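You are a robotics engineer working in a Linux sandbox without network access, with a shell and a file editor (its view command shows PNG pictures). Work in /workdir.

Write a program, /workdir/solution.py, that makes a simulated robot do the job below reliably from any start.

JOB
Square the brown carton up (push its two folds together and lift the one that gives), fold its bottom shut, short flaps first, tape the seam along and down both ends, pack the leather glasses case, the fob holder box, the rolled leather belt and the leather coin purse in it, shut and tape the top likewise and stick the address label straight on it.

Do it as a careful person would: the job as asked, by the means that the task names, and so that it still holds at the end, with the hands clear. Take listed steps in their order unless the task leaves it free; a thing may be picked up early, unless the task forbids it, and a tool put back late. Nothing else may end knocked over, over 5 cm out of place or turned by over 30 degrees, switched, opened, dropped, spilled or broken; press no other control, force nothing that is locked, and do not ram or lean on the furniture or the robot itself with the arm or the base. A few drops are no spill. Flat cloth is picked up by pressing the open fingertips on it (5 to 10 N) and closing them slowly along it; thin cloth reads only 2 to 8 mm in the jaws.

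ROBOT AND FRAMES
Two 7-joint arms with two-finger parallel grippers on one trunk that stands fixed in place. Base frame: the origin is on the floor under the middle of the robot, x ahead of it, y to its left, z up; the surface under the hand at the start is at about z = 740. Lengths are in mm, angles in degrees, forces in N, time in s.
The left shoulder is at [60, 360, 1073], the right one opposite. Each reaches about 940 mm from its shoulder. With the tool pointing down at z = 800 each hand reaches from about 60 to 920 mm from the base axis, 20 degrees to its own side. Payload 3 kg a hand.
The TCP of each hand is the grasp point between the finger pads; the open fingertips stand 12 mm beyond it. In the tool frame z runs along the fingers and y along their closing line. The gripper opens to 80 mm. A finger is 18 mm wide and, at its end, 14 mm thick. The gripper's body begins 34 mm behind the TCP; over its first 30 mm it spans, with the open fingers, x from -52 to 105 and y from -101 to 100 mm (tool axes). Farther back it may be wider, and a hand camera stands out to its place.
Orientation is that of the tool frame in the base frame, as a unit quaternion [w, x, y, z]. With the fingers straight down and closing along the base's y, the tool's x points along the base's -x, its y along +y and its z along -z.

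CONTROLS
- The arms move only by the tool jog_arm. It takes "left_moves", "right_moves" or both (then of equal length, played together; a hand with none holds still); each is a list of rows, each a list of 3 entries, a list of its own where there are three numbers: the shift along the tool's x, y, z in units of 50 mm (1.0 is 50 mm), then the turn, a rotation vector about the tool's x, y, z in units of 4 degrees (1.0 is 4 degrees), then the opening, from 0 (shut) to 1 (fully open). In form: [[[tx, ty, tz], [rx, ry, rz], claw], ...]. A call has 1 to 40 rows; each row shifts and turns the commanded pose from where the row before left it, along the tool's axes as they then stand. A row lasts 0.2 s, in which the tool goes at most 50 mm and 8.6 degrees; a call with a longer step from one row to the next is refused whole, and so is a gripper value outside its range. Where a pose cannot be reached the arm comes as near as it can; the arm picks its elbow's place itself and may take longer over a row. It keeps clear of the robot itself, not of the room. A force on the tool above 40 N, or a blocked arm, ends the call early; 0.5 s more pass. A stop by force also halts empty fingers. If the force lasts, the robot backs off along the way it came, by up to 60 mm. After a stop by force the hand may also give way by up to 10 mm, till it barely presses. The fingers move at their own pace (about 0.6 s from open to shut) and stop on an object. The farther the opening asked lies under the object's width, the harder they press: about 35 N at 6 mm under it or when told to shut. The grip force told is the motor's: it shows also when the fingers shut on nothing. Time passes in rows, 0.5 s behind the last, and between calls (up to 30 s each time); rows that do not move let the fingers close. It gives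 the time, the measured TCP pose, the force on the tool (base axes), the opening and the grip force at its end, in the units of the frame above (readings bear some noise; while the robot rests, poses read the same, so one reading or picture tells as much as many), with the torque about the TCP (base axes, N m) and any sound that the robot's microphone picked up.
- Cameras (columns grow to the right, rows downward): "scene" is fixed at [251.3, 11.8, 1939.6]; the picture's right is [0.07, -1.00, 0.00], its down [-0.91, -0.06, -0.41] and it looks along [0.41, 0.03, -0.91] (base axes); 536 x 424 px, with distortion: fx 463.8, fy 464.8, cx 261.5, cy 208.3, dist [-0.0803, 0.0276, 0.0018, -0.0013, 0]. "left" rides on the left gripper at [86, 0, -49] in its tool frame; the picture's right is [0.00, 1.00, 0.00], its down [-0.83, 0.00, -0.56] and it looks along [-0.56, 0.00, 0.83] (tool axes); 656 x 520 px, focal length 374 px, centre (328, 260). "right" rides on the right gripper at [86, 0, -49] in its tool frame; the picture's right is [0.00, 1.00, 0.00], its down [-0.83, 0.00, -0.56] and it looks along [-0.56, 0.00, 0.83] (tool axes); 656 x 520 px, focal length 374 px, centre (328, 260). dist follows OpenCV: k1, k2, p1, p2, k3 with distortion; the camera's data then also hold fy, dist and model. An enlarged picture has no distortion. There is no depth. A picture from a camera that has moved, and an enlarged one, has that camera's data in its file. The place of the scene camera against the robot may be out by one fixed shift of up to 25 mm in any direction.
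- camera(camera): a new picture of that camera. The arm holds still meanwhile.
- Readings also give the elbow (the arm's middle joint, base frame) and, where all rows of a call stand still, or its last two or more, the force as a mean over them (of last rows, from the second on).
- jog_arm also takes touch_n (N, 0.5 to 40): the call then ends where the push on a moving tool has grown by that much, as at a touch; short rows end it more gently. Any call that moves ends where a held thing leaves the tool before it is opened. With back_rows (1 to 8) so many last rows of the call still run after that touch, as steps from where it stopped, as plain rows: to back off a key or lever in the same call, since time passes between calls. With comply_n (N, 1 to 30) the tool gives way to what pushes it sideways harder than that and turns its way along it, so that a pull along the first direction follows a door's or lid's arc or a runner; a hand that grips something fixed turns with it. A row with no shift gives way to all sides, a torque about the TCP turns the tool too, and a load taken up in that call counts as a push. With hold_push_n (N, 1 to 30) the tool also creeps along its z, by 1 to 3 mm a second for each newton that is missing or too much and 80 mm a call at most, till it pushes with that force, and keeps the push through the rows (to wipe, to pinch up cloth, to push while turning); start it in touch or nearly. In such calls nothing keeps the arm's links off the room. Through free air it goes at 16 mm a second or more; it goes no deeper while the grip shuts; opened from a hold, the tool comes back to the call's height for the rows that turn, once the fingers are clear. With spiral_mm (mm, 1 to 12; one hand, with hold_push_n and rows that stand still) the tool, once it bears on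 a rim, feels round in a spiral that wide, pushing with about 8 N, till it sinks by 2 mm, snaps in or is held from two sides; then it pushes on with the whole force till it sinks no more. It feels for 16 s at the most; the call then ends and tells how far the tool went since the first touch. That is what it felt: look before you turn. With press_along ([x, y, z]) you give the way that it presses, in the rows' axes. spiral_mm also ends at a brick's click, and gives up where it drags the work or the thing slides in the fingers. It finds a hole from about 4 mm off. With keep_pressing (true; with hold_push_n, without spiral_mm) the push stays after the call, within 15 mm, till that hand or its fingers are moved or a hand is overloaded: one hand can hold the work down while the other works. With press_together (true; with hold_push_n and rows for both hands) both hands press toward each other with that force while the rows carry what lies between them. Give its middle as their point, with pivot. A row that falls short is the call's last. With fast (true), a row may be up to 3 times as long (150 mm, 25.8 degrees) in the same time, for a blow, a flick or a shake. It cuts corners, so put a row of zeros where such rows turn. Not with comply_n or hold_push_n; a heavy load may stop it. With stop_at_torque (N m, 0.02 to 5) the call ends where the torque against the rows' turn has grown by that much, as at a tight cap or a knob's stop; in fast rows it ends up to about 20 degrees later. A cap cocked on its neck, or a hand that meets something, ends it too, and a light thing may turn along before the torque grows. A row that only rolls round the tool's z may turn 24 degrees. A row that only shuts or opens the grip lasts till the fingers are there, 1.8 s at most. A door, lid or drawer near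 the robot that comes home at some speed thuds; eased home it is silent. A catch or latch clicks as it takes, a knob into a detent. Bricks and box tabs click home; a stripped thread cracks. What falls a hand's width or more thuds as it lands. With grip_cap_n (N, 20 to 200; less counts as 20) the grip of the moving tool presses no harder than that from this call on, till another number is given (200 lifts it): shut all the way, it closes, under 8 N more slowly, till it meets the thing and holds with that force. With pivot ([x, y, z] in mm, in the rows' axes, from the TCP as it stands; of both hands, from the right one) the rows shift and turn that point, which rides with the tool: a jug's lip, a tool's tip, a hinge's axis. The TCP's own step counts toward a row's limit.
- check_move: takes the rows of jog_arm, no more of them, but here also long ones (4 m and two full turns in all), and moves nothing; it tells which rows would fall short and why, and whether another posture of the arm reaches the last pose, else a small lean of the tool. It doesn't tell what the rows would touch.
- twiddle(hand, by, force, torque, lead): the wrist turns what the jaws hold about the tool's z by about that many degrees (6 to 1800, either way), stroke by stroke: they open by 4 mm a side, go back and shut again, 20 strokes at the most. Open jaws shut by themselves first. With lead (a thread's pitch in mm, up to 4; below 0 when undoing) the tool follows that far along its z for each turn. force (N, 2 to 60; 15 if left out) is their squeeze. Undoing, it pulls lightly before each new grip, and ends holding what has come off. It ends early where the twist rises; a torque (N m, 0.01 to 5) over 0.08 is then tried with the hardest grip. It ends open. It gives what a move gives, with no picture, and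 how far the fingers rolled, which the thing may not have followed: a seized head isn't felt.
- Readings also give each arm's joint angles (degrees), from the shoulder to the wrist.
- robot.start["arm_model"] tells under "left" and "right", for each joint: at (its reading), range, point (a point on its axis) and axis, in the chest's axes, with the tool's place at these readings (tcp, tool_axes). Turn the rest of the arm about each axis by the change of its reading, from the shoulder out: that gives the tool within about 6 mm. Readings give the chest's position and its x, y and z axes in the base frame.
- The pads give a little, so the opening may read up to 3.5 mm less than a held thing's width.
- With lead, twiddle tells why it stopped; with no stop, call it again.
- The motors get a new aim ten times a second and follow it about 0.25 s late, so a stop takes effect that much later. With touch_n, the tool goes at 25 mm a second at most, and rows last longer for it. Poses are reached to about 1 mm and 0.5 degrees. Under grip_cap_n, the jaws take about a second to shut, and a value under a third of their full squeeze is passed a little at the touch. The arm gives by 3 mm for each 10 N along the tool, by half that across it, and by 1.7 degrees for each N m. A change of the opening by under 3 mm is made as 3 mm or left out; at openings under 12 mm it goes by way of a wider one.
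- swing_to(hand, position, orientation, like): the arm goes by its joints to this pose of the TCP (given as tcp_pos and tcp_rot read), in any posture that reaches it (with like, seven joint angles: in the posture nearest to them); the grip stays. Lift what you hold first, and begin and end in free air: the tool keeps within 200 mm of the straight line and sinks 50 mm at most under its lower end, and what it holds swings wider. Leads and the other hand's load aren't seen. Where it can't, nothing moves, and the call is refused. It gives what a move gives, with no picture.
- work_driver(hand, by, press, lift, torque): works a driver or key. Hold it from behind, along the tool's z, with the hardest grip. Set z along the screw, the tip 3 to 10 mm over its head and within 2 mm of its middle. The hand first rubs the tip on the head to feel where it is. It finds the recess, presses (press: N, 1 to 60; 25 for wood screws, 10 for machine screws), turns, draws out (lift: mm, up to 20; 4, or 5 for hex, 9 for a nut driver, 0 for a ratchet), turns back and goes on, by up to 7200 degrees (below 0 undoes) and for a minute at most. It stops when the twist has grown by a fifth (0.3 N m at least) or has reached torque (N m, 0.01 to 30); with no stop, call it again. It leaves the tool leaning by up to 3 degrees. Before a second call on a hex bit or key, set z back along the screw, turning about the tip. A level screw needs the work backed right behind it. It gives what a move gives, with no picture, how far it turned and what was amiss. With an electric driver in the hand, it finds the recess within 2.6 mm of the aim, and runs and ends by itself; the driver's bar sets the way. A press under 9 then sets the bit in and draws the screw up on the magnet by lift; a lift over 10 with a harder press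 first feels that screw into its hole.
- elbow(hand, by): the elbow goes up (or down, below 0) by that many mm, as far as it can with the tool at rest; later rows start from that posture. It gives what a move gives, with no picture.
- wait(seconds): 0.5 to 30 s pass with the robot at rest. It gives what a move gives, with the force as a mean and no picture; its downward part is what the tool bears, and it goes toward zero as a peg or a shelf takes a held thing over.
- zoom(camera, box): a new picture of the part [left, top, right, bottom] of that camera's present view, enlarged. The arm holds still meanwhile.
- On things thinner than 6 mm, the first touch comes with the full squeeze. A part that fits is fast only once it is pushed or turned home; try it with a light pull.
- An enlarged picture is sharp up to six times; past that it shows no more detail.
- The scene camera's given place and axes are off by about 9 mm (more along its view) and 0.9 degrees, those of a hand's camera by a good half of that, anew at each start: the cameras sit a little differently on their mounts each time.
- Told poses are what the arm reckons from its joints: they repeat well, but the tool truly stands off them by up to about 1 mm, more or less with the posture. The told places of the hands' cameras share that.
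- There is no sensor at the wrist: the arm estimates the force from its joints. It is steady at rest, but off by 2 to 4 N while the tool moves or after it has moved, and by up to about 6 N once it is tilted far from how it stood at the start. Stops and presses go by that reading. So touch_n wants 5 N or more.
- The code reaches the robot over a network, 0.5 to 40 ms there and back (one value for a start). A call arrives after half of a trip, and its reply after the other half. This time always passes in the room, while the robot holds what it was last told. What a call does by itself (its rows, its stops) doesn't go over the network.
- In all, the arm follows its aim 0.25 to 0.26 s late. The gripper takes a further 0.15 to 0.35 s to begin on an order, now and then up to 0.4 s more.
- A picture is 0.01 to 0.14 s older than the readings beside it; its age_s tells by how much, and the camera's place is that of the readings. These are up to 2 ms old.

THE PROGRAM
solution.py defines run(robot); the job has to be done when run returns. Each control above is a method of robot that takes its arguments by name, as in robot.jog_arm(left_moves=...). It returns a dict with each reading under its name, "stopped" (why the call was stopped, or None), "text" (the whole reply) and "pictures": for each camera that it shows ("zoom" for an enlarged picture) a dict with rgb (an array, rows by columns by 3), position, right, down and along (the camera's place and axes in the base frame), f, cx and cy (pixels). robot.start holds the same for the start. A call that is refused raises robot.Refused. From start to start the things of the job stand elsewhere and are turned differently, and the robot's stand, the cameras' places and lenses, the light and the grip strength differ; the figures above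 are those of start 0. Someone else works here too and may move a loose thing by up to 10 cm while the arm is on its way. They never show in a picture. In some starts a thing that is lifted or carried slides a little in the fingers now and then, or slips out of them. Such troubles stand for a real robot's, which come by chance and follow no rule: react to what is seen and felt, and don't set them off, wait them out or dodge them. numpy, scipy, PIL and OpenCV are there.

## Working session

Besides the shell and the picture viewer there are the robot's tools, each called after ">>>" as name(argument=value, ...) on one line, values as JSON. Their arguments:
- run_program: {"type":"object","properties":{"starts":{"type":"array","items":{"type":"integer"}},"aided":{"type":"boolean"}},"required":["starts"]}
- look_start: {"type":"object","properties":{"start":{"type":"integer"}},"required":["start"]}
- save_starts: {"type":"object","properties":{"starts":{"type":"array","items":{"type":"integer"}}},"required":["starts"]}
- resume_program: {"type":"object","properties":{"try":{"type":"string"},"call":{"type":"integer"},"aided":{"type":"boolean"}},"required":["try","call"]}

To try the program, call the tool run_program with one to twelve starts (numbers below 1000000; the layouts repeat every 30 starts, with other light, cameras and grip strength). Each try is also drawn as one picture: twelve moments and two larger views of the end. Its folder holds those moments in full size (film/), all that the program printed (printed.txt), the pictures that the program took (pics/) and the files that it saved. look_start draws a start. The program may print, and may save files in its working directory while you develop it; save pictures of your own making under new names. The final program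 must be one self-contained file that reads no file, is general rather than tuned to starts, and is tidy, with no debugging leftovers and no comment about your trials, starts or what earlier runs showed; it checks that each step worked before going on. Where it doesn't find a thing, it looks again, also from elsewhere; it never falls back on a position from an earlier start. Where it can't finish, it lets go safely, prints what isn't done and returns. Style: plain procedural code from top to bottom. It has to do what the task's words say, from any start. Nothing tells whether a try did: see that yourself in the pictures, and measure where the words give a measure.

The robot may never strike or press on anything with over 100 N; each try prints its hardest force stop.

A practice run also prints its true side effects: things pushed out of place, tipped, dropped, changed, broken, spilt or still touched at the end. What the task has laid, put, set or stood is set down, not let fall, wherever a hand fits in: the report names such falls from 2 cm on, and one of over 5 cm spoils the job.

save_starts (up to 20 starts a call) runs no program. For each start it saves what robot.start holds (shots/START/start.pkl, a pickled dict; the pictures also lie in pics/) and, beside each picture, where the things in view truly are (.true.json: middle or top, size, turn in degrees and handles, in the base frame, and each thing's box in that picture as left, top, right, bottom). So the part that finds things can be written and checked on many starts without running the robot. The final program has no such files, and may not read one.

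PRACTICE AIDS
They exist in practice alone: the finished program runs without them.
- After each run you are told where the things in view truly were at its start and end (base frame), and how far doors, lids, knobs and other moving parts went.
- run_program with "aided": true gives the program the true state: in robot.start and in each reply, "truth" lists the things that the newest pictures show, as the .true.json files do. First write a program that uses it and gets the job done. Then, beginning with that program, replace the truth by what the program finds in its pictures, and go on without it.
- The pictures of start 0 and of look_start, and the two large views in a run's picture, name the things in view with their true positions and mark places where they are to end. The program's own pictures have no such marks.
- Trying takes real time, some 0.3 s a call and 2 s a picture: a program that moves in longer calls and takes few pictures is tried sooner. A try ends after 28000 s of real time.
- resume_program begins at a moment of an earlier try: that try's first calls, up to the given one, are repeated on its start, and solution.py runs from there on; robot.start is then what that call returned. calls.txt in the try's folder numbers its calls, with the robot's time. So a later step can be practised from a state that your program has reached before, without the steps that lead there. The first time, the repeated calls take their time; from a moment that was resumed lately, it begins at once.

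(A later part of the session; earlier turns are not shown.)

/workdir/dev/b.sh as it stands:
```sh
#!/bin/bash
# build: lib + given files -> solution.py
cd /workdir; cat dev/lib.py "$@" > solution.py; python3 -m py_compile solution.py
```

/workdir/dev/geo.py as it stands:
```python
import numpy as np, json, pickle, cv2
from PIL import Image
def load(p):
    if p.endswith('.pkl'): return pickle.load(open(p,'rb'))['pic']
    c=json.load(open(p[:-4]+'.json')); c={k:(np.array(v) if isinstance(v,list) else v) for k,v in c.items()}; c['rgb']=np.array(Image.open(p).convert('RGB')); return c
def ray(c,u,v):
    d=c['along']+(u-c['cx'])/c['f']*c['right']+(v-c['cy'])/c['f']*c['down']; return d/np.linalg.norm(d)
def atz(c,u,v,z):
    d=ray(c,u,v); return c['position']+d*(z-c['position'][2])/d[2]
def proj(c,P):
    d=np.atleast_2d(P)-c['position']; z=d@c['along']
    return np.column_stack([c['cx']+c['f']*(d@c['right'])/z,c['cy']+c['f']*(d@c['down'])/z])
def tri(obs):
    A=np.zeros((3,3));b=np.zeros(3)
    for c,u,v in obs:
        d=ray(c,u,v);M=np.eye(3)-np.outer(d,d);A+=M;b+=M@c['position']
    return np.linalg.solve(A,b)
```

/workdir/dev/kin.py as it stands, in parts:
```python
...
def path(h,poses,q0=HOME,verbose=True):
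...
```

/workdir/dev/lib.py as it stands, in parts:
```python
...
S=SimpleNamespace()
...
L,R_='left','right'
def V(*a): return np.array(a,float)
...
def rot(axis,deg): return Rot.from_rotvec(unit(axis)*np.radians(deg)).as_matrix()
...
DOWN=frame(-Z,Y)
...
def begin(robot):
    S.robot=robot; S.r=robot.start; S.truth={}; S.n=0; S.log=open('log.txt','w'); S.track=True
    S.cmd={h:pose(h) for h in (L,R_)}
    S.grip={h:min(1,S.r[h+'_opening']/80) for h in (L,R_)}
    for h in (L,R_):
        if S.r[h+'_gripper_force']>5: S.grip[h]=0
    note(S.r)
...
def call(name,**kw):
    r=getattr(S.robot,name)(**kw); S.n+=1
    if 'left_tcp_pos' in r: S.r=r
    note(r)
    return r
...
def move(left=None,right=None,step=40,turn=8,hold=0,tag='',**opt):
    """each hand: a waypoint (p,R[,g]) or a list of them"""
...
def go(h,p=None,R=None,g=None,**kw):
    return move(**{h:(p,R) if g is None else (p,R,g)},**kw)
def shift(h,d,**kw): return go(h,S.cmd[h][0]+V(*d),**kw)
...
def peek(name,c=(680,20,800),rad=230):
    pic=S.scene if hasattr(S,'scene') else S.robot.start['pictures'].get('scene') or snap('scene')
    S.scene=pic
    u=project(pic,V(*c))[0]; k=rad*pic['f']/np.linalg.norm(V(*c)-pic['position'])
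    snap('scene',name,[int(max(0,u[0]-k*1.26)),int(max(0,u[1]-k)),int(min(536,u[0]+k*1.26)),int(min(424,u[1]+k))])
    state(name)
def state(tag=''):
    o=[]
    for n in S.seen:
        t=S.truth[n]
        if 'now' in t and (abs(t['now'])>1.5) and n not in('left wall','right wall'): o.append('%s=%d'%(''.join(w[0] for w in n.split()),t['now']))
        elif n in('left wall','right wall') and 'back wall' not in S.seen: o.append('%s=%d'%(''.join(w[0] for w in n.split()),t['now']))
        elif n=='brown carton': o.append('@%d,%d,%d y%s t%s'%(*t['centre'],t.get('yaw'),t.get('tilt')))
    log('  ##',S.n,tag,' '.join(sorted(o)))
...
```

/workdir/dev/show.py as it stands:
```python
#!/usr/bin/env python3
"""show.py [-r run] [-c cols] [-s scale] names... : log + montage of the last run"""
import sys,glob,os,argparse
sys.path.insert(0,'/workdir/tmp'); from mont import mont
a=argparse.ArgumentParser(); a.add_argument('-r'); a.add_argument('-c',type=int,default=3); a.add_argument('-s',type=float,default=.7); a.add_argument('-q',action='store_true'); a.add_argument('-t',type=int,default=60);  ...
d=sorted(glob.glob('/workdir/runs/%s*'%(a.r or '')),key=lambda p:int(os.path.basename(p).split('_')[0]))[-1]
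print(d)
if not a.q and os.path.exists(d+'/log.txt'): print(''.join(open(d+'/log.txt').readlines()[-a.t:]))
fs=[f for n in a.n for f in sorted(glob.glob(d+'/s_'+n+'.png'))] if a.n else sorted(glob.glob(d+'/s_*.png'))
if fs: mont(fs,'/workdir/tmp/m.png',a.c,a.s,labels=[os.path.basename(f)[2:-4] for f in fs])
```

>>> resume_program(try="007_start27", call=8, aided=true)

```text
start 27: the program ran to its end; ended at 31 s after 11 calls; force stops 0; side effects: carton is still touched; carton right is still touched; carton back is still touched; carton left is still touched; picture: runs/012_start27/film.png
truly, at the start (base frame, mm): brown carton middle [730.0, 90.0, 742.0], turned -90.0 degrees; leather glasses case middle [825.0, 335.0, 761.0], turned -93.0 degrees; brown carton inside top [688.0, 90.0, 813.0], turned -90.0 degrees; fob holder box middle [730.0, 335.0, 763.0], turned -86.0 degrees; rolled leather belt middle [635.0, 385.0, 760.0], turned 120.0 degrees; leather coin purse middle [638.0, 285.0, 757.0], turned -2.0 degrees; address label middle [774.0, -405.0, 815.0], turned -90.0 degrees; brown carton right bottom flap middle [651.0, -80.0, 744.0], turned to -0.0 degrees (shut 90.0, open 0.0); brown carton back bottom flap middle [647.0, -50.0, 751.0], turned to 0.0 degrees (shut 90.0, open 0.0); red tape gun middle [740.0, -249.0, 769.0], turned 0.0 degrees; brown carton back wall middle [731.0, -50.0, 751.0], turned to 178.0 degrees (shut 90.0, open 0.0); brown carton back top flap middle [814.0, -50.0, 751.0], turned to 0.0 degrees (shut 90.0, open 0.0); brown carton left bottom flap middle [651.0, 120.0, 748.0], turned to 0.0 degrees (shut 90.0, open 0.0); brown carton front bottom flap middle [647.0, 90.0, 742.0], turned to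 0.0 degrees (shut 90.0, open 0.0); label feeder middle [800.0, -405.0, 777.0], turned -90.0 degrees; order board middle [730.0, 335.0, 743.0], turned -90.0 degrees
truly, at the end (base frame, mm): brown carton middle [663.0, 91.0, 742.0], turned -90.0 degrees; leather glasses case middle [825.0, 335.0, 761.0], turned -93.0 degrees; brown carton inside top [621.0, 91.0, 813.0], turned -90.0 degrees; fob holder box middle [730.0, 335.0, 763.0], turned -86.0 degrees; rolled leather belt middle [635.0, 385.0, 760.0], turned 120.0 degrees; leather coin purse middle [638.0, 285.0, 757.0], turned -2.0 degrees; address label middle [774.0, -405.0, 815.0], turned -90.0 degrees; brown carton left wall middle [663.0, 125.0, 768.0], turned to 18.5 degrees (shut 90.0, open 0.0); brown carton left top flap middle [743.0, 125.0, 768.0], turned to 0.0 degrees (shut 90.0, open 0.0); brown carton back wall middle [663.0, -42.0, 790.0], turned to 161.5 degrees (shut 90.0, open 0.0); brown carton left bottom flap middle [584.0, 126.0, 768.0], turned to 0.0 degrees (shut 90.0, open 0.0); brown carton back top flap middle [747.0, -42.0, 790.0], turned to 0.0 degrees (shut 90.0, open 0.0); brown carton front top flap middle [747.0, 91.0, 742.0], turned to 0.0 degrees (shut 90.0, open 0.0); brown carton back bottom flap middle [579.0, -41.0, 790.0], turned to 0.0 degrees (shut 90.0, open 0.0); brown carton front bottom flap middle [580.0, 91.0, 742.0], turned to 0.0 degrees (shut 90.0, open 0.0); red tape gun middle [740.0, -250.0, 769.0], turned 0.0 degrees
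truly, parts that move: brown carton right bottom flap turns from 90 (shut) to 0 (open) degrees: -0 at the start, -0 to -0 on the way, -0 at the end; brown carton back bottom flap turns from 90 (shut) to 0 (open) degrees: 0 at the start, 0 to 0 on the way, 0 at the end; brown carton back wall turns from 90 (shut) to 0 (open) degrees: 178 at the start, 161.5 to 178 on the way, 161.5 at the end; brown carton back top flap turns from 90 (shut) to 0 (open) degrees: 0 at the start, 0 to 0 on the way, 0 at the end; brown carton left bottom flap turns from 90 (shut) to 0 (open) degrees: 0 at the start, 0 to 0 on the way, 0 at the end; brown carton front bottom flap turns from 90 (shut) to 0 (open) degrees: 0 at the start, 0 to 0 on the way, 0 at the end; brown carton right wall turns from 90 (shut) to 0 (open) degrees: 2 at the start, 2 to 18.5 on the way, 18.5 at the end; brown carton left wall turns from 90 (shut) to 0 (open) degrees: 2 at the start, 2 to 18.5 on the way, 18.5 at the end
```

```bash
cd /workdir; dev/show.py -c 2 -s 0.9 | cut -c1-150
```

```text
/workdir/runs/012_start27
  ## 3 0 @665,91,742 y-91.0 t0 bw=178
VAR 10 2.5 10 9 8
5 sq l (665 201 753) e(0 7 0|0) F(1 17 2) o0
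5 sq r (665 -160 759) e(-0 -8 -1|1) F(2 -14 0) o0
6 l3 r (665 -159 761) e(0 -8 -1|1) F(3 -13 0) o0
  ## 6  @663,91,742 y-90.0 t0 bw=177
7 l5 r (665 -159 767) e(0 -8 -0|1) F(3 -12 -1) o0
  ## 7  @663,91,742 y-90.0 t0 bw=175
8 l8 r (665 -158 774) e(0 -8 -1|1) F(3 -12 -1) o0
  ## 8  @663,91,742 y-90.0 t0 bw=172
9 l12 r (665 -156 784) e(0 -8 0|1) F(2 -13 -0) o0
  ## 9  @663,91,742 y-90.0 t0 bw=167
10 l18 r (666 -152 799) e(0 -7 1|1) F(2 -12 3) o0
  ## 10  @663,91,742 y-90.0 t0 bw=161
  ## 11 1 @663,91,742 y-90.0 t0 bw=161
```

```bash
cd /workdir
cat > dev/e1.py <<'E'
def run(robot):
    begin(robot)
    def fold_pose(side,y,tilt,h,x):
        R=rot(X,-side*tilt)@rot(Z,side*90)@DOWN
        return V(x,y,740+h)-R@V(9,0,12.5),R
    peek('0')
    x,y=665,91
    def arc(al,d=4):
        A=np.radians(al)
        return fold_pose(-1,y-100-140*np.cos(A)+d,10,9+140*np.sin(A)-4.9,x)
    move(right=arc(28),step=4,tag='28'); state()
    shift(R_,[0,-15,0],step=3,tag='rel'); state()
    call('wait',seconds=5); state()
    shift(L,[0,5,100],step=10); peek('1')
    # left presses on the front flap from the robot's side
    RL=rot(Y,-40)@DOWN
    go(L,[500,150,900],RL,tag='l')
    peek('2')
E
dev/b.sh dev/e1.py; tail -3 runs/012_start27/calls.txt
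```

```text
17 28.9 s jog_arm
18 31.0 s jog_arm
19 31.0 s zoom
```

>>> resume_program(try="012_start27", call=18, aided=true)

```text
start 27: the program ran to its end; ended at 46 s after 9 calls; force stops 0; side effects: none; picture: runs/013_start27/film.png
truly, at the start (base frame, mm): brown carton middle [730.0, 90.0, 742.0], turned -90.0 degrees; leather glasses case middle [825.0, 335.0, 761.0], turned -93.0 degrees; brown carton inside top [688.0, 90.0, 813.0], turned -90.0 degrees; fob holder box middle [730.0, 335.0, 763.0], turned -86.0 degrees; rolled leather belt middle [635.0, 385.0, 760.0], turned 120.0 degrees; leather coin purse middle [638.0, 285.0, 757.0], turned -2.0 degrees; address label middle [774.0, -405.0, 815.0], turned -90.0 degrees; brown carton right bottom flap middle [651.0, -80.0, 744.0], turned to -0.0 degrees (shut 90.0, open 0.0); brown carton back bottom flap middle [647.0, -50.0, 751.0], turned to 0.0 degrees (shut 90.0, open 0.0); red tape gun middle [740.0, -249.0, 769.0], turned 0.0 degrees; brown carton back wall middle [731.0, -50.0, 751.0], turned to 178.0 degrees (shut 90.0, open 0.0); brown carton back top flap middle [814.0, -50.0, 751.0], turned to 0.0 degrees (shut 90.0, open 0.0); brown carton left bottom flap middle [651.0, 120.0, 748.0], turned to 0.0 degrees (shut 90.0, open 0.0); brown carton front bottom flap middle [647.0, 90.0, 742.0], turned to 0.0 degrees (shut 90.0, open 0.0); label feeder middle [800.0, -405.0, 777.0], turned -90.0 degrees; order board middle [730.0, 335.0, 743.0], turned -90.0 degrees
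truly, at the end (base frame, mm): brown carton middle [528.0, 82.0, 744.0], turned -54.0 degrees; leather glasses case middle [825.0, 335.0, 761.0], turned -93.0 degrees; brown carton inside top [495.0, 56.0, 816.0], turned -54.0 degrees; fob holder box middle [730.0, 335.0, 763.0], turned -86.0 degrees; rolled leather belt middle [635.0, 385.0, 760.0], turned 120.0 degrees; leather coin purse middle [638.0, 285.0, 757.0], turned -2.0 degrees; address label middle [774.0, -405.0, 815.0], turned -90.0 degrees; brown carton back wall middle [607.0, -29.0, 780.0], turned to 165.3 degrees (shut 90.0, open 0.0); brown carton left wall middle [509.0, 108.0, 766.0], turned to 14.7 degrees (shut 90.0, open 0.0); brown carton back bottom flap middle [539.0, -78.0, 780.0], turned to -0.0 degrees (shut 90.0, open 0.0); red tape gun middle [740.0, -250.0, 769.0], turned 0.0 degrees; brown carton left top flap middle [574.0, 155.0, 767.0], turned to -1.0 degrees (shut 90.0, open 0.0); brown carton left bottom flap middle [444.0, 61.0, 766.0], turned to -0.0 degrees (shut 90.0, open 0.0); brown carton back top flap middle [676.0, 20.0, 780.0], turned to 0.1 degrees (shut 90.0, open 0.0); brown carton front top flap middle [596.0, 131.0, 745.0], turned to 1.2 degrees (shut 90.0, open 0.0); brown carton front bottom flap middle [460.0, 33.0, 744.0], turned to -0.1 degrees (shut 90.0, open 0.0)
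truly, parts that move: brown carton right bottom flap turns from 90 (shut) to 0 (open) degrees: -0 at the start, -0 to 1 on the way, 1 at the end; brown carton back bottom flap turns from 90 (shut) to 0 (open) degrees: 0 at the start, 0 to 0 on the way, -0 at the end; brown carton back wall turns from 90 (shut) to 0 (open) degrees: 178 at the start, 149.7 to 178 on the way, 165.3 at the end; brown carton back top flap turns from 90 (shut) to 0 (open) degrees: 0 at the start, 0 to 0.1 on the way, 0.1 at the end; brown carton left bottom flap turns from 90 (shut) to 0 (open) degrees: 0 at the start, 0 to 0 on the way, -0 at the end; brown carton front bottom flap turns from 90 (shut) to 0 (open) degrees: 0 at the start, -0.1 to 0 on the way, -0.1 at the end; brown carton right wall turns from 90 (shut) to 0 (open) degrees: 2 at the start, 2 to 30.3 on the way, 14.7 at the end; brown carton left wall turns from 90 (shut) to 0 (open) degrees: 2 at the start, 2 to 30.3 on the way, 14.7 at the end
```

```bash
cd /workdir; dev/show.py -c 3 -s 0.7 | cut -c1-150
```

```text
/workdir/runs/013_start27
  ## 2 0 @663,91,742 y-90.0 t0 bw=161
3 28 r (666 -141 823) e(1 -1 3|0) F(3 -17 8) o0
  ## 3  @663,91,742 y-90.0 t0 bw=150
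4 rel r (664 -149 820) e(-1 5 -1|0) F(2 -3 2) o0
  ## 4  @663,85,742 y-90.0 t0 bw=152
  ## 5  @663,85,742 y-90.0 t0 bw=152
  ## 7 1 @663,96,809 y-90.0 t18 bw=149
8 l l (498 144 900) e(-2 -6 0|1) F(2 -0 -0) o0
  ## 9 2 @528,82,744 y-54.0 t1 bw=165
```

```bash
cd /workdir
cat > tmp/k1.py <<'E'
import sys; sys.path.insert(0,'/workdir/dev')
from lib import *; from kin import *
def press_R(s,t,psi,k=0,camup=True):
    return rot(Z,k)@rot(Y,psi)@rot(X,-s*t)@rot(Z,s*90*(1 if camup else -1))@DOWN
for h,s in (('right',-1),('left',1)):
  for camup in (True,):
    P=[]
    for psi,z,x in ((0,950,600),(-20,810,660),(25,900,660),(70,858,660)):
        R=press_R(s,70,psi,0,camup); P.append((V(x,20+s*112,z),R))
    path(h,P)
print('k=65 long walls')
for h,s in (('right',-1),('left',1)):
    P=[]
    for psi,z in ((0,950),(-60,858),(0,900),(30,815)):
        R=press_R(s,65,psi,-25); P.append((V(650,10,z)+rot(Z,-25)@V(0,s*82,0),R))
    path(h,P)
E
python3 tmp/k1.py
cat > dev/e1.py <<'E'
def tip_pose(side,p,tilt):
    R=rot(X,-side*tilt)@rot(Z,-side*90)@DOWN
    return V(*p)-R@V(-9,0,12.5),R
def run(robot):
    begin(robot)
    move(left=(V(600,300,950),rot(Z,-90)@DOWN,0),right=(V(600,-200,950),rot(Z,90)@DOWN,0))
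    peek('0')
    x,y=S.truth['brown carton']['centre'][:2]; x-=15; A=y+100
    a=tip_pose(1,(x,A+12,742.5),8); b=tip_pose(-1,(x,A-352,749),8)
    move(left=(a[0]+[0,0,30],a[1]),right=(b[0]+[0,0,30],b[1])); move(left=a,right=b,step=10)
    def both(al,d):
        Ay=A-np.interp(al,[10,60],[0,130]); t=np.interp(al,[50,78],[8,28]); r=np.radians(al)
        return tip_pose(1,(x,Ay-d,742.5),t),tip_pose(-1,(x,Ay-200-140*np.cos(r)+d,744.1+140*np.sin(r)),8)
    l,r=both(2,8); move(left=l,right=r,step=3,tag='sq')
    for seg in ([(3,8),(5,8),(8,7),(12,5)],[(16,4),(20,3),(25,2),(30,2)],[(35,2),(40,1),(45,1),(50,1)],[(55,1),(60,1),(65,1),(70,1)],[(74,1),(78,1)]):
        w=[both(*q) for q in seg]
        move(left=[q[0] for q in w],right=[q[1] for q in w],step=3 if seg[0][0]<10 else 6,turn=2,tag='a%d'%seg[-1][0]); state()
    peek('1')
    shift(R_,[0,-60,0],step=5); state()
    call('wait',seconds=3); state()
    move(left=(S.cmd[L][0]+[0,15,60],None),step=10); shift(L,[0,60,100]); peek('2')
E
dev/b.sh dev/e1.py
```

```text
r [600 -92 950] q [  6  22   5 121  85  66  41] err 0 marg 51 elb [ 250 -331 1337] wr [ 543 -264 1084]
r [660 -92 810] q [  5  45   7 105  93  61  10] err 0 marg 54 elb [ 339 -325 1239] wr [ 594 -257  948]
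r [660 -92 900] q [  5  39   4 101  76  75  69] err 0 marg 50 elb [ 322 -331 1266] wr [ 629 -275 1026]
r [660 -92 858] q [  7  54  -1  86  76  94 110] err 0 marg 9 elb [ 363 -326 1191] wr [ 672 -297  950]
l [600 132 950] q [  4  21   3 122  82  69  40] err 0 marg 51 elb [ 248  342 1340] wr [ 544  303 1084]
l [660 132 810] q [  3  44   4 107  91  65  10] err 0 marg 55 elb [ 338  339 1243] wr [594 297 948]
l [660 132 900] q [  3  39   1 101  74  78  67] err 0 marg 52 elb [ 321  343 1269] wr [ 630  315 1027]
l [660 132 858] q [  5  54  -4  86  75  97 109] err 0 marg 10 elb [ 363  339 1193] wr [673 336 952]
k=65 long walls
r [615 -64 950] q [ 12  17  10 125 112  40  38] err 0 marg 48 elb [ 224 -310 1351] wr [ 500 -185 1101]
r [615 -64 858] q [ 16  29   7 128 156  55 -57] err 0 marg 8 elb [ 274 -288 1308] wr [ 475 -183  987]
r [615 -64 900] q [ -1  25  24 123 114  37  29] err 0 marg 13 elb [ 264 -330 1326] wr [ 512 -187 1058]
r [615 -64 815] q [ -6  41  24 115  98  46  57] err 0 marg 55 elb [ 326 -352 1262] wr [ 546 -217  965]
l [685  84 950] q [ 5 44  6 82 57 86 52] err 0 marg 55 elb [ 337  329 1243] wr [ 691  263 1086]
l [685  84 858] q [ -4  49  15  96  78  69 -23] err 0 marg 50 elb [ 351  359 1222] wr [639 275 969]
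l [685  84 900] q [ 5 49  6 81 57 83 49] err 0 marg 50 elb [ 350  327 1219] wr [ 693  261 1039]
l [685  84 815] q [ 7 71  2 55 53 99 79] err 0 marg 28 elb [ 382  315 1100] wr [740 258 947]
```

>>> resume_program(try="007_start27", call=8, aided=true)

```text
start 27: the program ran to its end; ended at 40 s after 17 calls; force stops 0; side effects: none; picture: runs/014_start27/film.png
truly, at the start (base frame, mm): brown carton middle [730.0, 90.0, 742.0], turned -90.0 degrees; leather glasses case middle [825.0, 335.0, 761.0], turned -93.0 degrees; brown carton inside top [688.0, 90.0, 813.0], turned -90.0 degrees; fob holder box middle [730.0, 335.0, 763.0], turned -86.0 degrees; rolled leather belt middle [635.0, 385.0, 760.0], turned 120.0 degrees; leather coin purse middle [638.0, 285.0, 757.0], turned -2.0 degrees; address label middle [774.0, -405.0, 815.0], turned -90.0 degrees; brown carton right bottom flap middle [651.0, -80.0, 744.0], turned to -0.0 degrees (shut 90.0, open 0.0); brown carton back bottom flap middle [647.0, -50.0, 751.0], turned to 0.0 degrees (shut 90.0, open 0.0); red tape gun middle [740.0, -249.0, 769.0], turned 0.0 degrees; brown carton back wall middle [731.0, -50.0, 751.0], turned to 178.0 degrees (shut 90.0, open 0.0); brown carton back top flap middle [814.0, -50.0, 751.0], turned to 0.0 degrees (shut 90.0, open 0.0); brown carton left bottom flap middle [651.0, 120.0, 748.0], turned to 0.0 degrees (shut 90.0, open 0.0); brown carton front bottom flap middle [647.0, 90.0, 742.0], turned to 0.0 degrees (shut 90.0, open 0.0); label feeder middle [800.0, -405.0, 777.0], turned -90.0 degrees; order board middle [730.0, 335.0, 743.0], turned -90.0 degrees
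truly, at the end (base frame, mm): brown carton middle [657.0, -18.0, 742.0], turned -83.0 degrees; leather glasses case middle [825.0, 335.0, 761.0], turned -93.0 degrees; brown carton inside top [615.0, -23.0, 814.0], turned -83.0 degrees; fob holder box middle [730.0, 335.0, 763.0], turned -86.0 degrees; rolled leather belt middle [635.0, 385.0, 760.0], turned 120.0 degrees; leather coin purse middle [638.0, 285.0, 757.0], turned -2.0 degrees; address label middle [774.0, -405.0, 815.0], turned -90.0 degrees; brown carton back wall middle [671.0, -134.0, 823.0], turned to 146.5 degrees (shut 90.0, open 0.0); brown carton right wall middle [676.0, -177.0, 781.0], turned to 33.5 degrees (shut 90.0, open 0.0); brown carton back bottom flap middle [587.0, -144.0, 823.0], turned to 0.0 degrees (shut 90.0, open 0.0); brown carton right bottom flap middle [596.0, -186.0, 781.0], turned to -0.0 degrees (shut 90.0, open 0.0); brown carton right top flap middle [755.0, -166.0, 781.0], turned to 1.4 degrees (shut 90.0, open 0.0); brown carton back top flap middle [754.0, -124.0, 823.0], turned to 0.0 degrees (shut 90.0, open 0.0); red tape gun middle [740.0, -249.0, 769.0], turned 0.0 degrees; brown carton left wall middle [651.0, 24.0, 784.0], turned to 33.5 degrees (shut 90.0, open 0.0); brown carton left top flap middle [731.0, 34.0, 784.0], turned to 0.0 degrees (shut 90.0, open 0.0)
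truly, parts that move: brown carton right bottom flap turns from 90 (shut) to 0 (open) degrees: -0 at the start, -0 to -0 on the way, -0 at the end; brown carton back bottom flap turns from 90 (shut) to 0 (open) degrees: 0 at the start, 0 to 0 on the way, 0 at the end; brown carton back wall turns from 90 (shut) to 0 (open) degrees: 178 at the start, 99.5 to 178 on the way, 146.5 at the end; brown carton back top flap turns from 90 (shut) to 0 (open) degrees: 0 at the start, 0 to 0 on the way, 0 at the end; brown carton left bottom flap turns from 90 (shut) to 0 (open) degrees: 0 at the start, 0 to 0 on the way, 0 at the end; brown carton front bottom flap turns from 90 (shut) to 0 (open) degrees: 0 at the start, 0 to 0.9 on the way, 0.9 at the end; brown carton right wall turns from 90 (shut) to 0 (open) degrees: 2 at the start, 2 to 80.5 on the way, 33.5 at the end; brown carton left wall turns from 90 (shut) to 0 (open) degrees: 2 at the start, 2 to 80.5 on the way, 33.5 at the end
```

```bash
cd /workdir; dev/show.py -c 3 -s 0.7 | cut -c1-150
```

```text
/workdir/runs/014_start27
  ## 3 0 @665,91,742 y-91.0 t0 bw=178
6 sq l (651 201 753) e(1 7 -0|1) F(1 14 0) o0
6 sq r (651 -159 760) e(1 -8 -0|1) F(2 -13 2) o0
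7 a12 l (651 196 753) e(1 5 -0|0) F(3 10 1) o0
7 a12 r (650 -161 784) e(0 -5 -0|0) F(4 -9 -0) o0
  ## 7  @664,86,742 y-90.0 t0 bw=169
8 a30 l (649 150 753) e(-1 2 -1|0) F(2 6 -0) o0
8 a30 r (650 -193 825) e(-0 -2 -0|0) F(2 -5 1) o0
  ## 8  @663,39,742 y-90.0 t0 bw=150
9 a50 l (650 98 753) e(-0 1 -1|0) F(2 5 -1) o0
9 a50 r (650 -213 863) e(-0 -0 1|0) F(3 -1 1) o0
  ## 9  @663,-14,742 y-90.0 t0 bw=129
10 a70 l (650 74 754) e(0 1 4|0) F(0 3 8) o0
10 a70 r (650 -196 888) e(-0 1 1|0) F(2 -1 -0) o0
  ## 10  @664,-39,745 y-90.0 t1 bw=107
11 a78 l (650 75 755) e(0 1 5|0) F(-2 4 11) o0
11 a78 r (650 -177 893) e(-0 1 1|0) F(2 -3 1) o0
  ## 11  @664,-39,746 y-90.0 t2 bw=99
  ## 12 1 @664,-39,746 y-90.0 t2 bw=99
  ## 13  @660,-38,747 y-88.0 t3 bw=140
  ## 14  @660,-38,747 y-88.0 t3 bw=140
  ## 17 2 @657,-18,742 y-83.0 t0 bw=146
```

```bash
cd /workdir; cat > dev/e1.py <<'E'
def tip_pose(side,p,tilt):
    R=rot(X,-side*tilt)@rot(Z,-side*90)@DOWN
    return V(*p)-R@V(-9,0,12.5),R
def run(robot):
    begin(robot)
    peek('0')
    x=650; A=191
    def both(al,d=1):
        Ay=A-np.interp(al,[10,60],[0,120]); t=np.interp(al,[50,78],[8,28]); r=np.radians(al)
        return tip_pose(1,(x,Ay-d,740.3+18*np.sin(np.radians(t))),t),tip_pose(-1,(x,Ay-200-140*np.cos(r)+d,744.1+140*np.sin(r)-3),8)
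    def to(als):
        w=[both(a) for a in als]
        move(left=[q[0] for q in w],right=[q[1] for q in w],step=8,turn=3); state(str(als[-1]))
    def down():
        for a in (60,50,42,36,30):
            to([a+5,a])
        call('wait',seconds=10); state('w10')
    to([78]); call('wait',seconds=30); state('held 30')
    to([70]); down()
    to([40,50,60,70,78]); to([70]); down()
    to([40,50,60,70,78])
    for i in range(4): call('wait',seconds=30)
    to([70]); down()
    peek('1')
E
dev/b.sh dev/e1.py
```

```text
(no output)
```

>>> resume_program(try="014_start27", call=19, aided=true)

```text
start 27: the program ran to its end; ended at 243 s after 32 calls; force stops 1, the hardest at 40 N; side effects: carton right is still touched; carton back is still touched; carton left is still touched; picture: runs/015_start27/film.png
truly, at the start (base frame, mm): brown carton middle [730.0, 90.0, 742.0], turned -90.0 degrees; leather glasses case middle [825.0, 335.0, 761.0], turned -93.0 degrees; brown carton inside top [688.0, 90.0, 813.0], turned -90.0 degrees; fob holder box middle [730.0, 335.0, 763.0], turned -86.0 degrees; rolled leather belt middle [635.0, 385.0, 760.0], turned 120.0 degrees; leather coin purse middle [638.0, 285.0, 757.0], turned -2.0 degrees; address label middle [774.0, -405.0, 815.0], turned -90.0 degrees; brown carton right bottom flap middle [651.0, -80.0, 744.0], turned to -0.0 degrees (shut 90.0, open 0.0); brown carton back bottom flap middle [647.0, -50.0, 751.0], turned to 0.0 degrees (shut 90.0, open 0.0); red tape gun middle [740.0, -249.0, 769.0], turned 0.0 degrees; brown carton back wall middle [731.0, -50.0, 751.0], turned to 178.0 degrees (shut 90.0, open 0.0); brown carton back top flap middle [814.0, -50.0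, 751.0], turned to 0.0 degrees (shut 90.0, open 0.0); brown carton left bottom flap middle [651.0, 120.0, 748.0], turned to 0.0 degrees (shut 90.0, open 0.0); brown carton front bottom flap middle [647.0, 90.0, 742.0], turned to 0.0 degrees (shut 90.0, open 0.0); label feeder middle [800.0, -405.0, 777.0], turned -90.0 degrees; order board middle [730.0, 335.0, 743.0], turned -90.0 degrees
truly, at the end (base frame, mm): brown carton middle [658.0, 42.0, 742.0], turned -90.0 degrees; leather glasses case middle [825.0, 335.0, 761.0], turned -93.0 degrees; brown carton inside top [616.0, 42.0, 813.0], turned -90.0 degrees; fob holder box middle [730.0, 335.0, 763.0], turned -86.0 degrees; rolled leather belt middle [635.0, 385.0, 760.0], turned 120.0 degrees; leather coin purse middle [638.0, 285.0, 757.0], turned -2.0 degrees; address label middle [774.0, -405.0, 815.0], turned -90.0 degrees; brown carton left wall middle [658.0, 82.0, 780.0], turned to 29.3 degrees (shut 90.0, open 0.0); brown carton right wall middle [659.0, -120.0, 776.0], turned to 29.3 degrees (shut 90.0, open 0.0); brown carton left bottom flap middle [578.0, 82.0, 780.0], turned to 0.0 degrees (shut 90.0, open 0.0); brown carton right bottom flap middle [579.0, -120.0, 776.0], turned to -0.0 degrees (shut 90.0, open 0.0); brown carton back wall middle [658.0, -80.0, 814.0], turned to 150.7 degrees (shut 90.0, open 0.0); brown carton left top flap middle [738.0, 82.0, 780.0], turned to 0.0 degrees (shut 90.0, open 0.0); brown carton right top flap middle [739.0, -119.0, 776.0], turned to -0.0 degrees (shut 90.0, open 0.0); brown carton back bottom flap middle [575.0, -80.0, 814.0], turned to 0.0 degrees (shut 90.0, open 0.0); brown carton front bottom flap middle [574.0, 42.0, 742.0], turned to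 0.0 degrees (shut 90.0, open 0.0)
truly, parts that move: brown carton right bottom flap turns from 90 (shut) to 0 (open) degrees: -0 at the start, -0 to -0 on the way, -0 at the end; brown carton back bottom flap turns from 90 (shut) to 0 (open) degrees: 0 at the start, 0 to 0 on the way, 0 at the end; brown carton back wall turns from 90 (shut) to 0 (open) degrees: 178 at the start, 97.6 to 178 on the way, 150.7 at the end; brown carton back top flap turns from 90 (shut) to 0 (open) degrees: 0 at the start, 0 to 0 on the way, 0 at the end; brown carton left bottom flap turns from 90 (shut) to 0 (open) degrees: 0 at the start, 0 to 0 on the way, 0 at the end; brown carton front bottom flap turns from 90 (shut) to 0 (open) degrees: 0 at the start, 0 to 0 on the way, 0 at the end; brown carton right wall turns from 90 (shut) to 0 (open) degrees: 2 at the start, 2 to 82.4 on the way, 29.3 at the end; brown carton left wall turns from 90 (shut) to 0 (open) degrees: 2 at the start, 2 to 82.4 on the way, 29.3 at the end
```

```bash
cd /workdir; dev/show.py -c 3 -s 0.7 | cut -c1-150
```

```text
/workdir/runs/015_start27
  ## 2 0 @664,-40,745 y-90.0 t2 bw=99
  ## 3 78 @664,-39,742 y-90.0 t0 bw=97
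  ## 4 held 30 @664,-37,742 y-90.0 t0 bw=98
  ## 5 70 @664,-37,742 y-90.0 t0 bw=106
  ## 6 60 @664,-33,742 y-90.0 t0 bw=117
  ## 7 50 @664,-9,742 y-90.0 t0 bw=128
  ## 8 42 @663,11,742 y-90.0 t0 bw=137
  ## 9 36 @663,26,742 y-90.0 t0 bw=143
  ## 10 30 @664,41,742 y-90.0 t0 bw=150
  ## 11 w10 @664,41,742 y-90.0 t0 bw=150
12  l (651 101 753) e(1 17 -2|17) F(0 2 2) o0
12  r (651 -207 867) e(1 -39 -22|0) F(3 -1 -1) o0
    ! stopped in row 9 (left hand): the force on the tool passed its limit at 40 N (the readings are from after the  []
  ## 12 78 @660,-12,742 y-89.0 t0 bw=127
  ## 13 70 @659,-30,744 y-90.0 t1 bw=108
  ## 14 60 @659,-30,743 y-90.0 t0 bw=119
  ## 15 50 @659,-7,742 y-90.0 t0 bw=129
  ## 16 42 @659,13,742 y-90.0 t0 bw=138
  ## 17 36 @659,27,742 y-90.0 t0 bw=144
  ## 18 30 @658,42,742 y-90.0 t0 bw=150
  ## 19 w10 @659,43,742 y-90.0 t0 bw=150
  ## 20 78 @659,-31,746 y-90.0 t2 bw=99
  ## 25 70 @659,-31,744 y-90.0 t2 bw=107
  ## 26 60 @659,-31,743 y-90.0 t1 bw=118
  ## 27 50 @659,-7,742 y-90.0 t0 bw=129
  ## 28 42 @658,13,742 y-90.0 t0 bw=138
  ## 29 36 @658,28,742 y-90.0 t0 bw=144
  ## 30 30 @658,42,742 y-90.0 t0 bw=150
  ## 31 w10 @658,42,742 y-90.0 t0 bw=150
  ## 32 1 @658,42,742 y-90.0 t0 bw=150
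```

```bash
cd /workdir; cat > dev/e1.py <<'E'
def tip_pose(side,p,tilt):
    R=rot(X,-side*tilt)@rot(Z,-side*90)@DOWN
    return V(*p)-R@V(-9,0,12.5),R
def run(robot):
    begin(robot)
    peek('0')
    x=650
    def both(al,Ay,d=1,t=8):
        r=np.radians(al)
        return tip_pose(1,(x,Ay-d,740.5+18*np.sin(np.radians(t))),t),tip_pose(-1,(x,Ay-200-140*np.cos(r)+d,744.1+140*np.sin(r)-2),8)
    l,r=both(30,141); move(left=l,right=r,step=5)
    l,r=both(40,205); move(left=l,right=r,step=5); state('40')
    move(left=(S.cmd[L][0]+[0,6,15],None),step=3); state('off')
    shift(L,[0,0,150]); go(L,[500,400,1000]); state()
    def to(als):
        move(right=[both(a,236)[1] for a in als],step=6); state(str(als[-1]))
    to([40]); to([50,60,70]); to([80,90]); to([95,100]); to([105,110]); peek('1')
    to([100,90]); to([80]); to([70]); to([60]); to([50]); to([40]); peek('2')
E
dev/b.sh dev/e1.py; sed -n 28,30p runs/015_start27/calls.txt
```

```text
28 67.5 s jog_arm
29 68.6 s jog_arm
30 79.1 s wait
```

>>> resume_program(try="015_start27", call=29, aided=true)

```text
start 27: the program ran to its end; ended at 100 s after 20 calls; force stops 0; side effects: none; picture: runs/016_start27/film.png
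truly, at the start (base frame, mm): brown carton middle [730.0, 90.0, 742.0], turned -90.0 degrees; leather glasses case middle [825.0, 335.0, 761.0], turned -93.0 degrees; brown carton inside top [688.0, 90.0, 813.0], turned -90.0 degrees; fob holder box middle [730.0, 335.0, 763.0], turned -86.0 degrees; rolled leather belt middle [635.0, 385.0, 760.0], turned 120.0 degrees; leather coin purse middle [638.0, 285.0, 757.0], turned -2.0 degrees; address label middle [774.0, -405.0, 815.0], turned -90.0 degrees; brown carton right bottom flap middle [651.0, -80.0, 744.0], turned to -0.0 degrees (shut 90.0, open 0.0); brown carton back bottom flap middle [647.0, -50.0, 751.0], turned to 0.0 degrees (shut 90.0, open 0.0); red tape gun middle [740.0, -249.0, 769.0], turned 0.0 degrees; brown carton back wall middle [731.0, -50.0, 751.0], turned to 178.0 degrees (shut 90.0, open 0.0); brown carton back top flap middle [814.0, -50.0, 751.0], turned to 0.0 degrees (shut 90.0, open 0.0); brown carton left bottom flap middle [651.0, 120.0, 748.0], turned to 0.0 degrees (shut 90.0, open 0.0); brown carton front bottom flap middle [647.0, 90.0, 742.0], turned to 0.0 degrees (shut 90.0, open 0.0); label feeder middle [800.0, -405.0, 777.0], turned -90.0 degrees; order board middle [730.0, 335.0, 743.0], turned -90.0 degrees
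truly, at the end (base frame, mm): brown carton middle [656.0, 129.0, 742.0], turned -89.0 degrees; leather glasses case middle [825.0, 335.0, 761.0], turned -93.0 degrees; brown carton inside top [614.0, 128.0, 814.0], turned -89.0 degrees; fob holder box middle [730.0, 335.0, 763.0], turned -86.0 degrees; rolled leather belt middle [635.0, 385.0, 760.0], turned 120.0 degrees; leather coin purse middle [638.0, 285.0, 757.0], turned -2.0 degrees; address label middle [774.0, -405.0, 815.0], turned -90.0 degrees; brown carton right wall middle [658.0, -30.0, 781.0], turned to 34.0 degrees (shut 90.0, open 0.0); brown carton back wall middle [658.0, 13.0, 824.0], turned to 146.0 degrees (shut 90.0, open 0.0); brown carton right bottom flap middle [578.0, -31.0, 782.0], turned to 0.9 degrees (shut 90.0, open 0.0); brown carton back bottom flap middle [574.0, 12.0, 824.0], turned to 0.0 degrees (shut 90.0, open 0.0); brown carton right top flap middle [738.0, -29.0, 781.0], turned to 0.2 degrees (shut 90.0, open 0.0); brown carton back top flap middle [741.0, 14.0, 824.0], turned to 0.0 degrees (shut 90.0, open 0.0); red tape gun middle [740.0, -249.0, 769.0], turned 0.0 degrees; brown carton front bottom flap middle [572.0, 128.0, 742.0], turned to -0.0 degrees (shut 90.0, open 0.0); brown carton front top flap middle [740.0, 130.0, 742.0], turned to 0.3 degrees (shut 90.0, open 0.0)
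truly, parts that move: brown carton right bottom flap turns from 90 (shut) to 0 (open) degrees: -0 at the start, -0 to 0.9 on the way, 0.9 at the end; brown carton back bottom flap turns from 90 (shut) to 0 (open) degrees: 0 at the start, 0 to 0 on the way, 0 at the end; brown carton back wall turns from 90 (shut) to 0 (open) degrees: 178 at the start, 97.6 to 178 on the way, 146 at the end; brown carton back top flap turns from 90 (shut) to 0 (open) degrees: 0 at the start, 0 to 0 on the way, 0 at the end; brown carton left bottom flap turns from 90 (shut) to 0 (open) degrees: 0 at the start, 0 to 0.1 on the way, 0.1 at the end; brown carton front bottom flap turns from 90 (shut) to 0 (open) degrees: 0 at the start, -0.1 to 0 on the way, -0 at the end; brown carton left wall turns from 90 (shut) to 0 (open) degrees: 80.4 at the start, 29.4 to 82.4 on the way, 34 at the end; brown carton right wall turns from 90 (shut) to 0 (open) degrees: 80.4 at the start, 29.4 to 82.4 on the way, 34 at the end
```

```bash
cd /workdir; dev/show.py -c 3 -s 0.7 | cut -c1-150
```

```text
/workdir/runs/016_start27
  ## 2 0 @664,41,742 y-90.0 t0 bw=150
  ## 4 40 @664,103,742 y-90.0 t0 bw=139
  ## 5 off @663,109,747 y-90.0 t3 bw=138
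  ## 7  @656,128,742 y-89.0 t0 bw=146
  ## 8 40 @656,129,742 y-89.0 t0 bw=146
  ## 9 70 @656,129,742 y-89.0 t0 bw=146
  ## 10 90 @656,129,742 y-89.0 t0 bw=146
  ## 11 100 @656,129,742 y-89.0 t0 bw=146
  ## 12 110 @656,129,742 y-89.0 t0 bw=146
  ## 13 1 @656,129,742 y-89.0 t0 bw=146
  ## 14 90 @656,129,742 y-89.0 t0 bw=146
  ## 15 80 @656,129,742 y-89.0 t0 bw=146
  ## 16 70 @656,129,742 y-89.0 t0 bw=146
  ## 17 60 @656,129,742 y-89.0 t0 bw=146
  ## 18 50 @656,129,742 y-89.0 t0 bw=146
  ## 19 40 @656,129,742 y-89.0 t0 bw=146
  ## 20 2 @656,129,742 y-89.0 t0 bw=146
```

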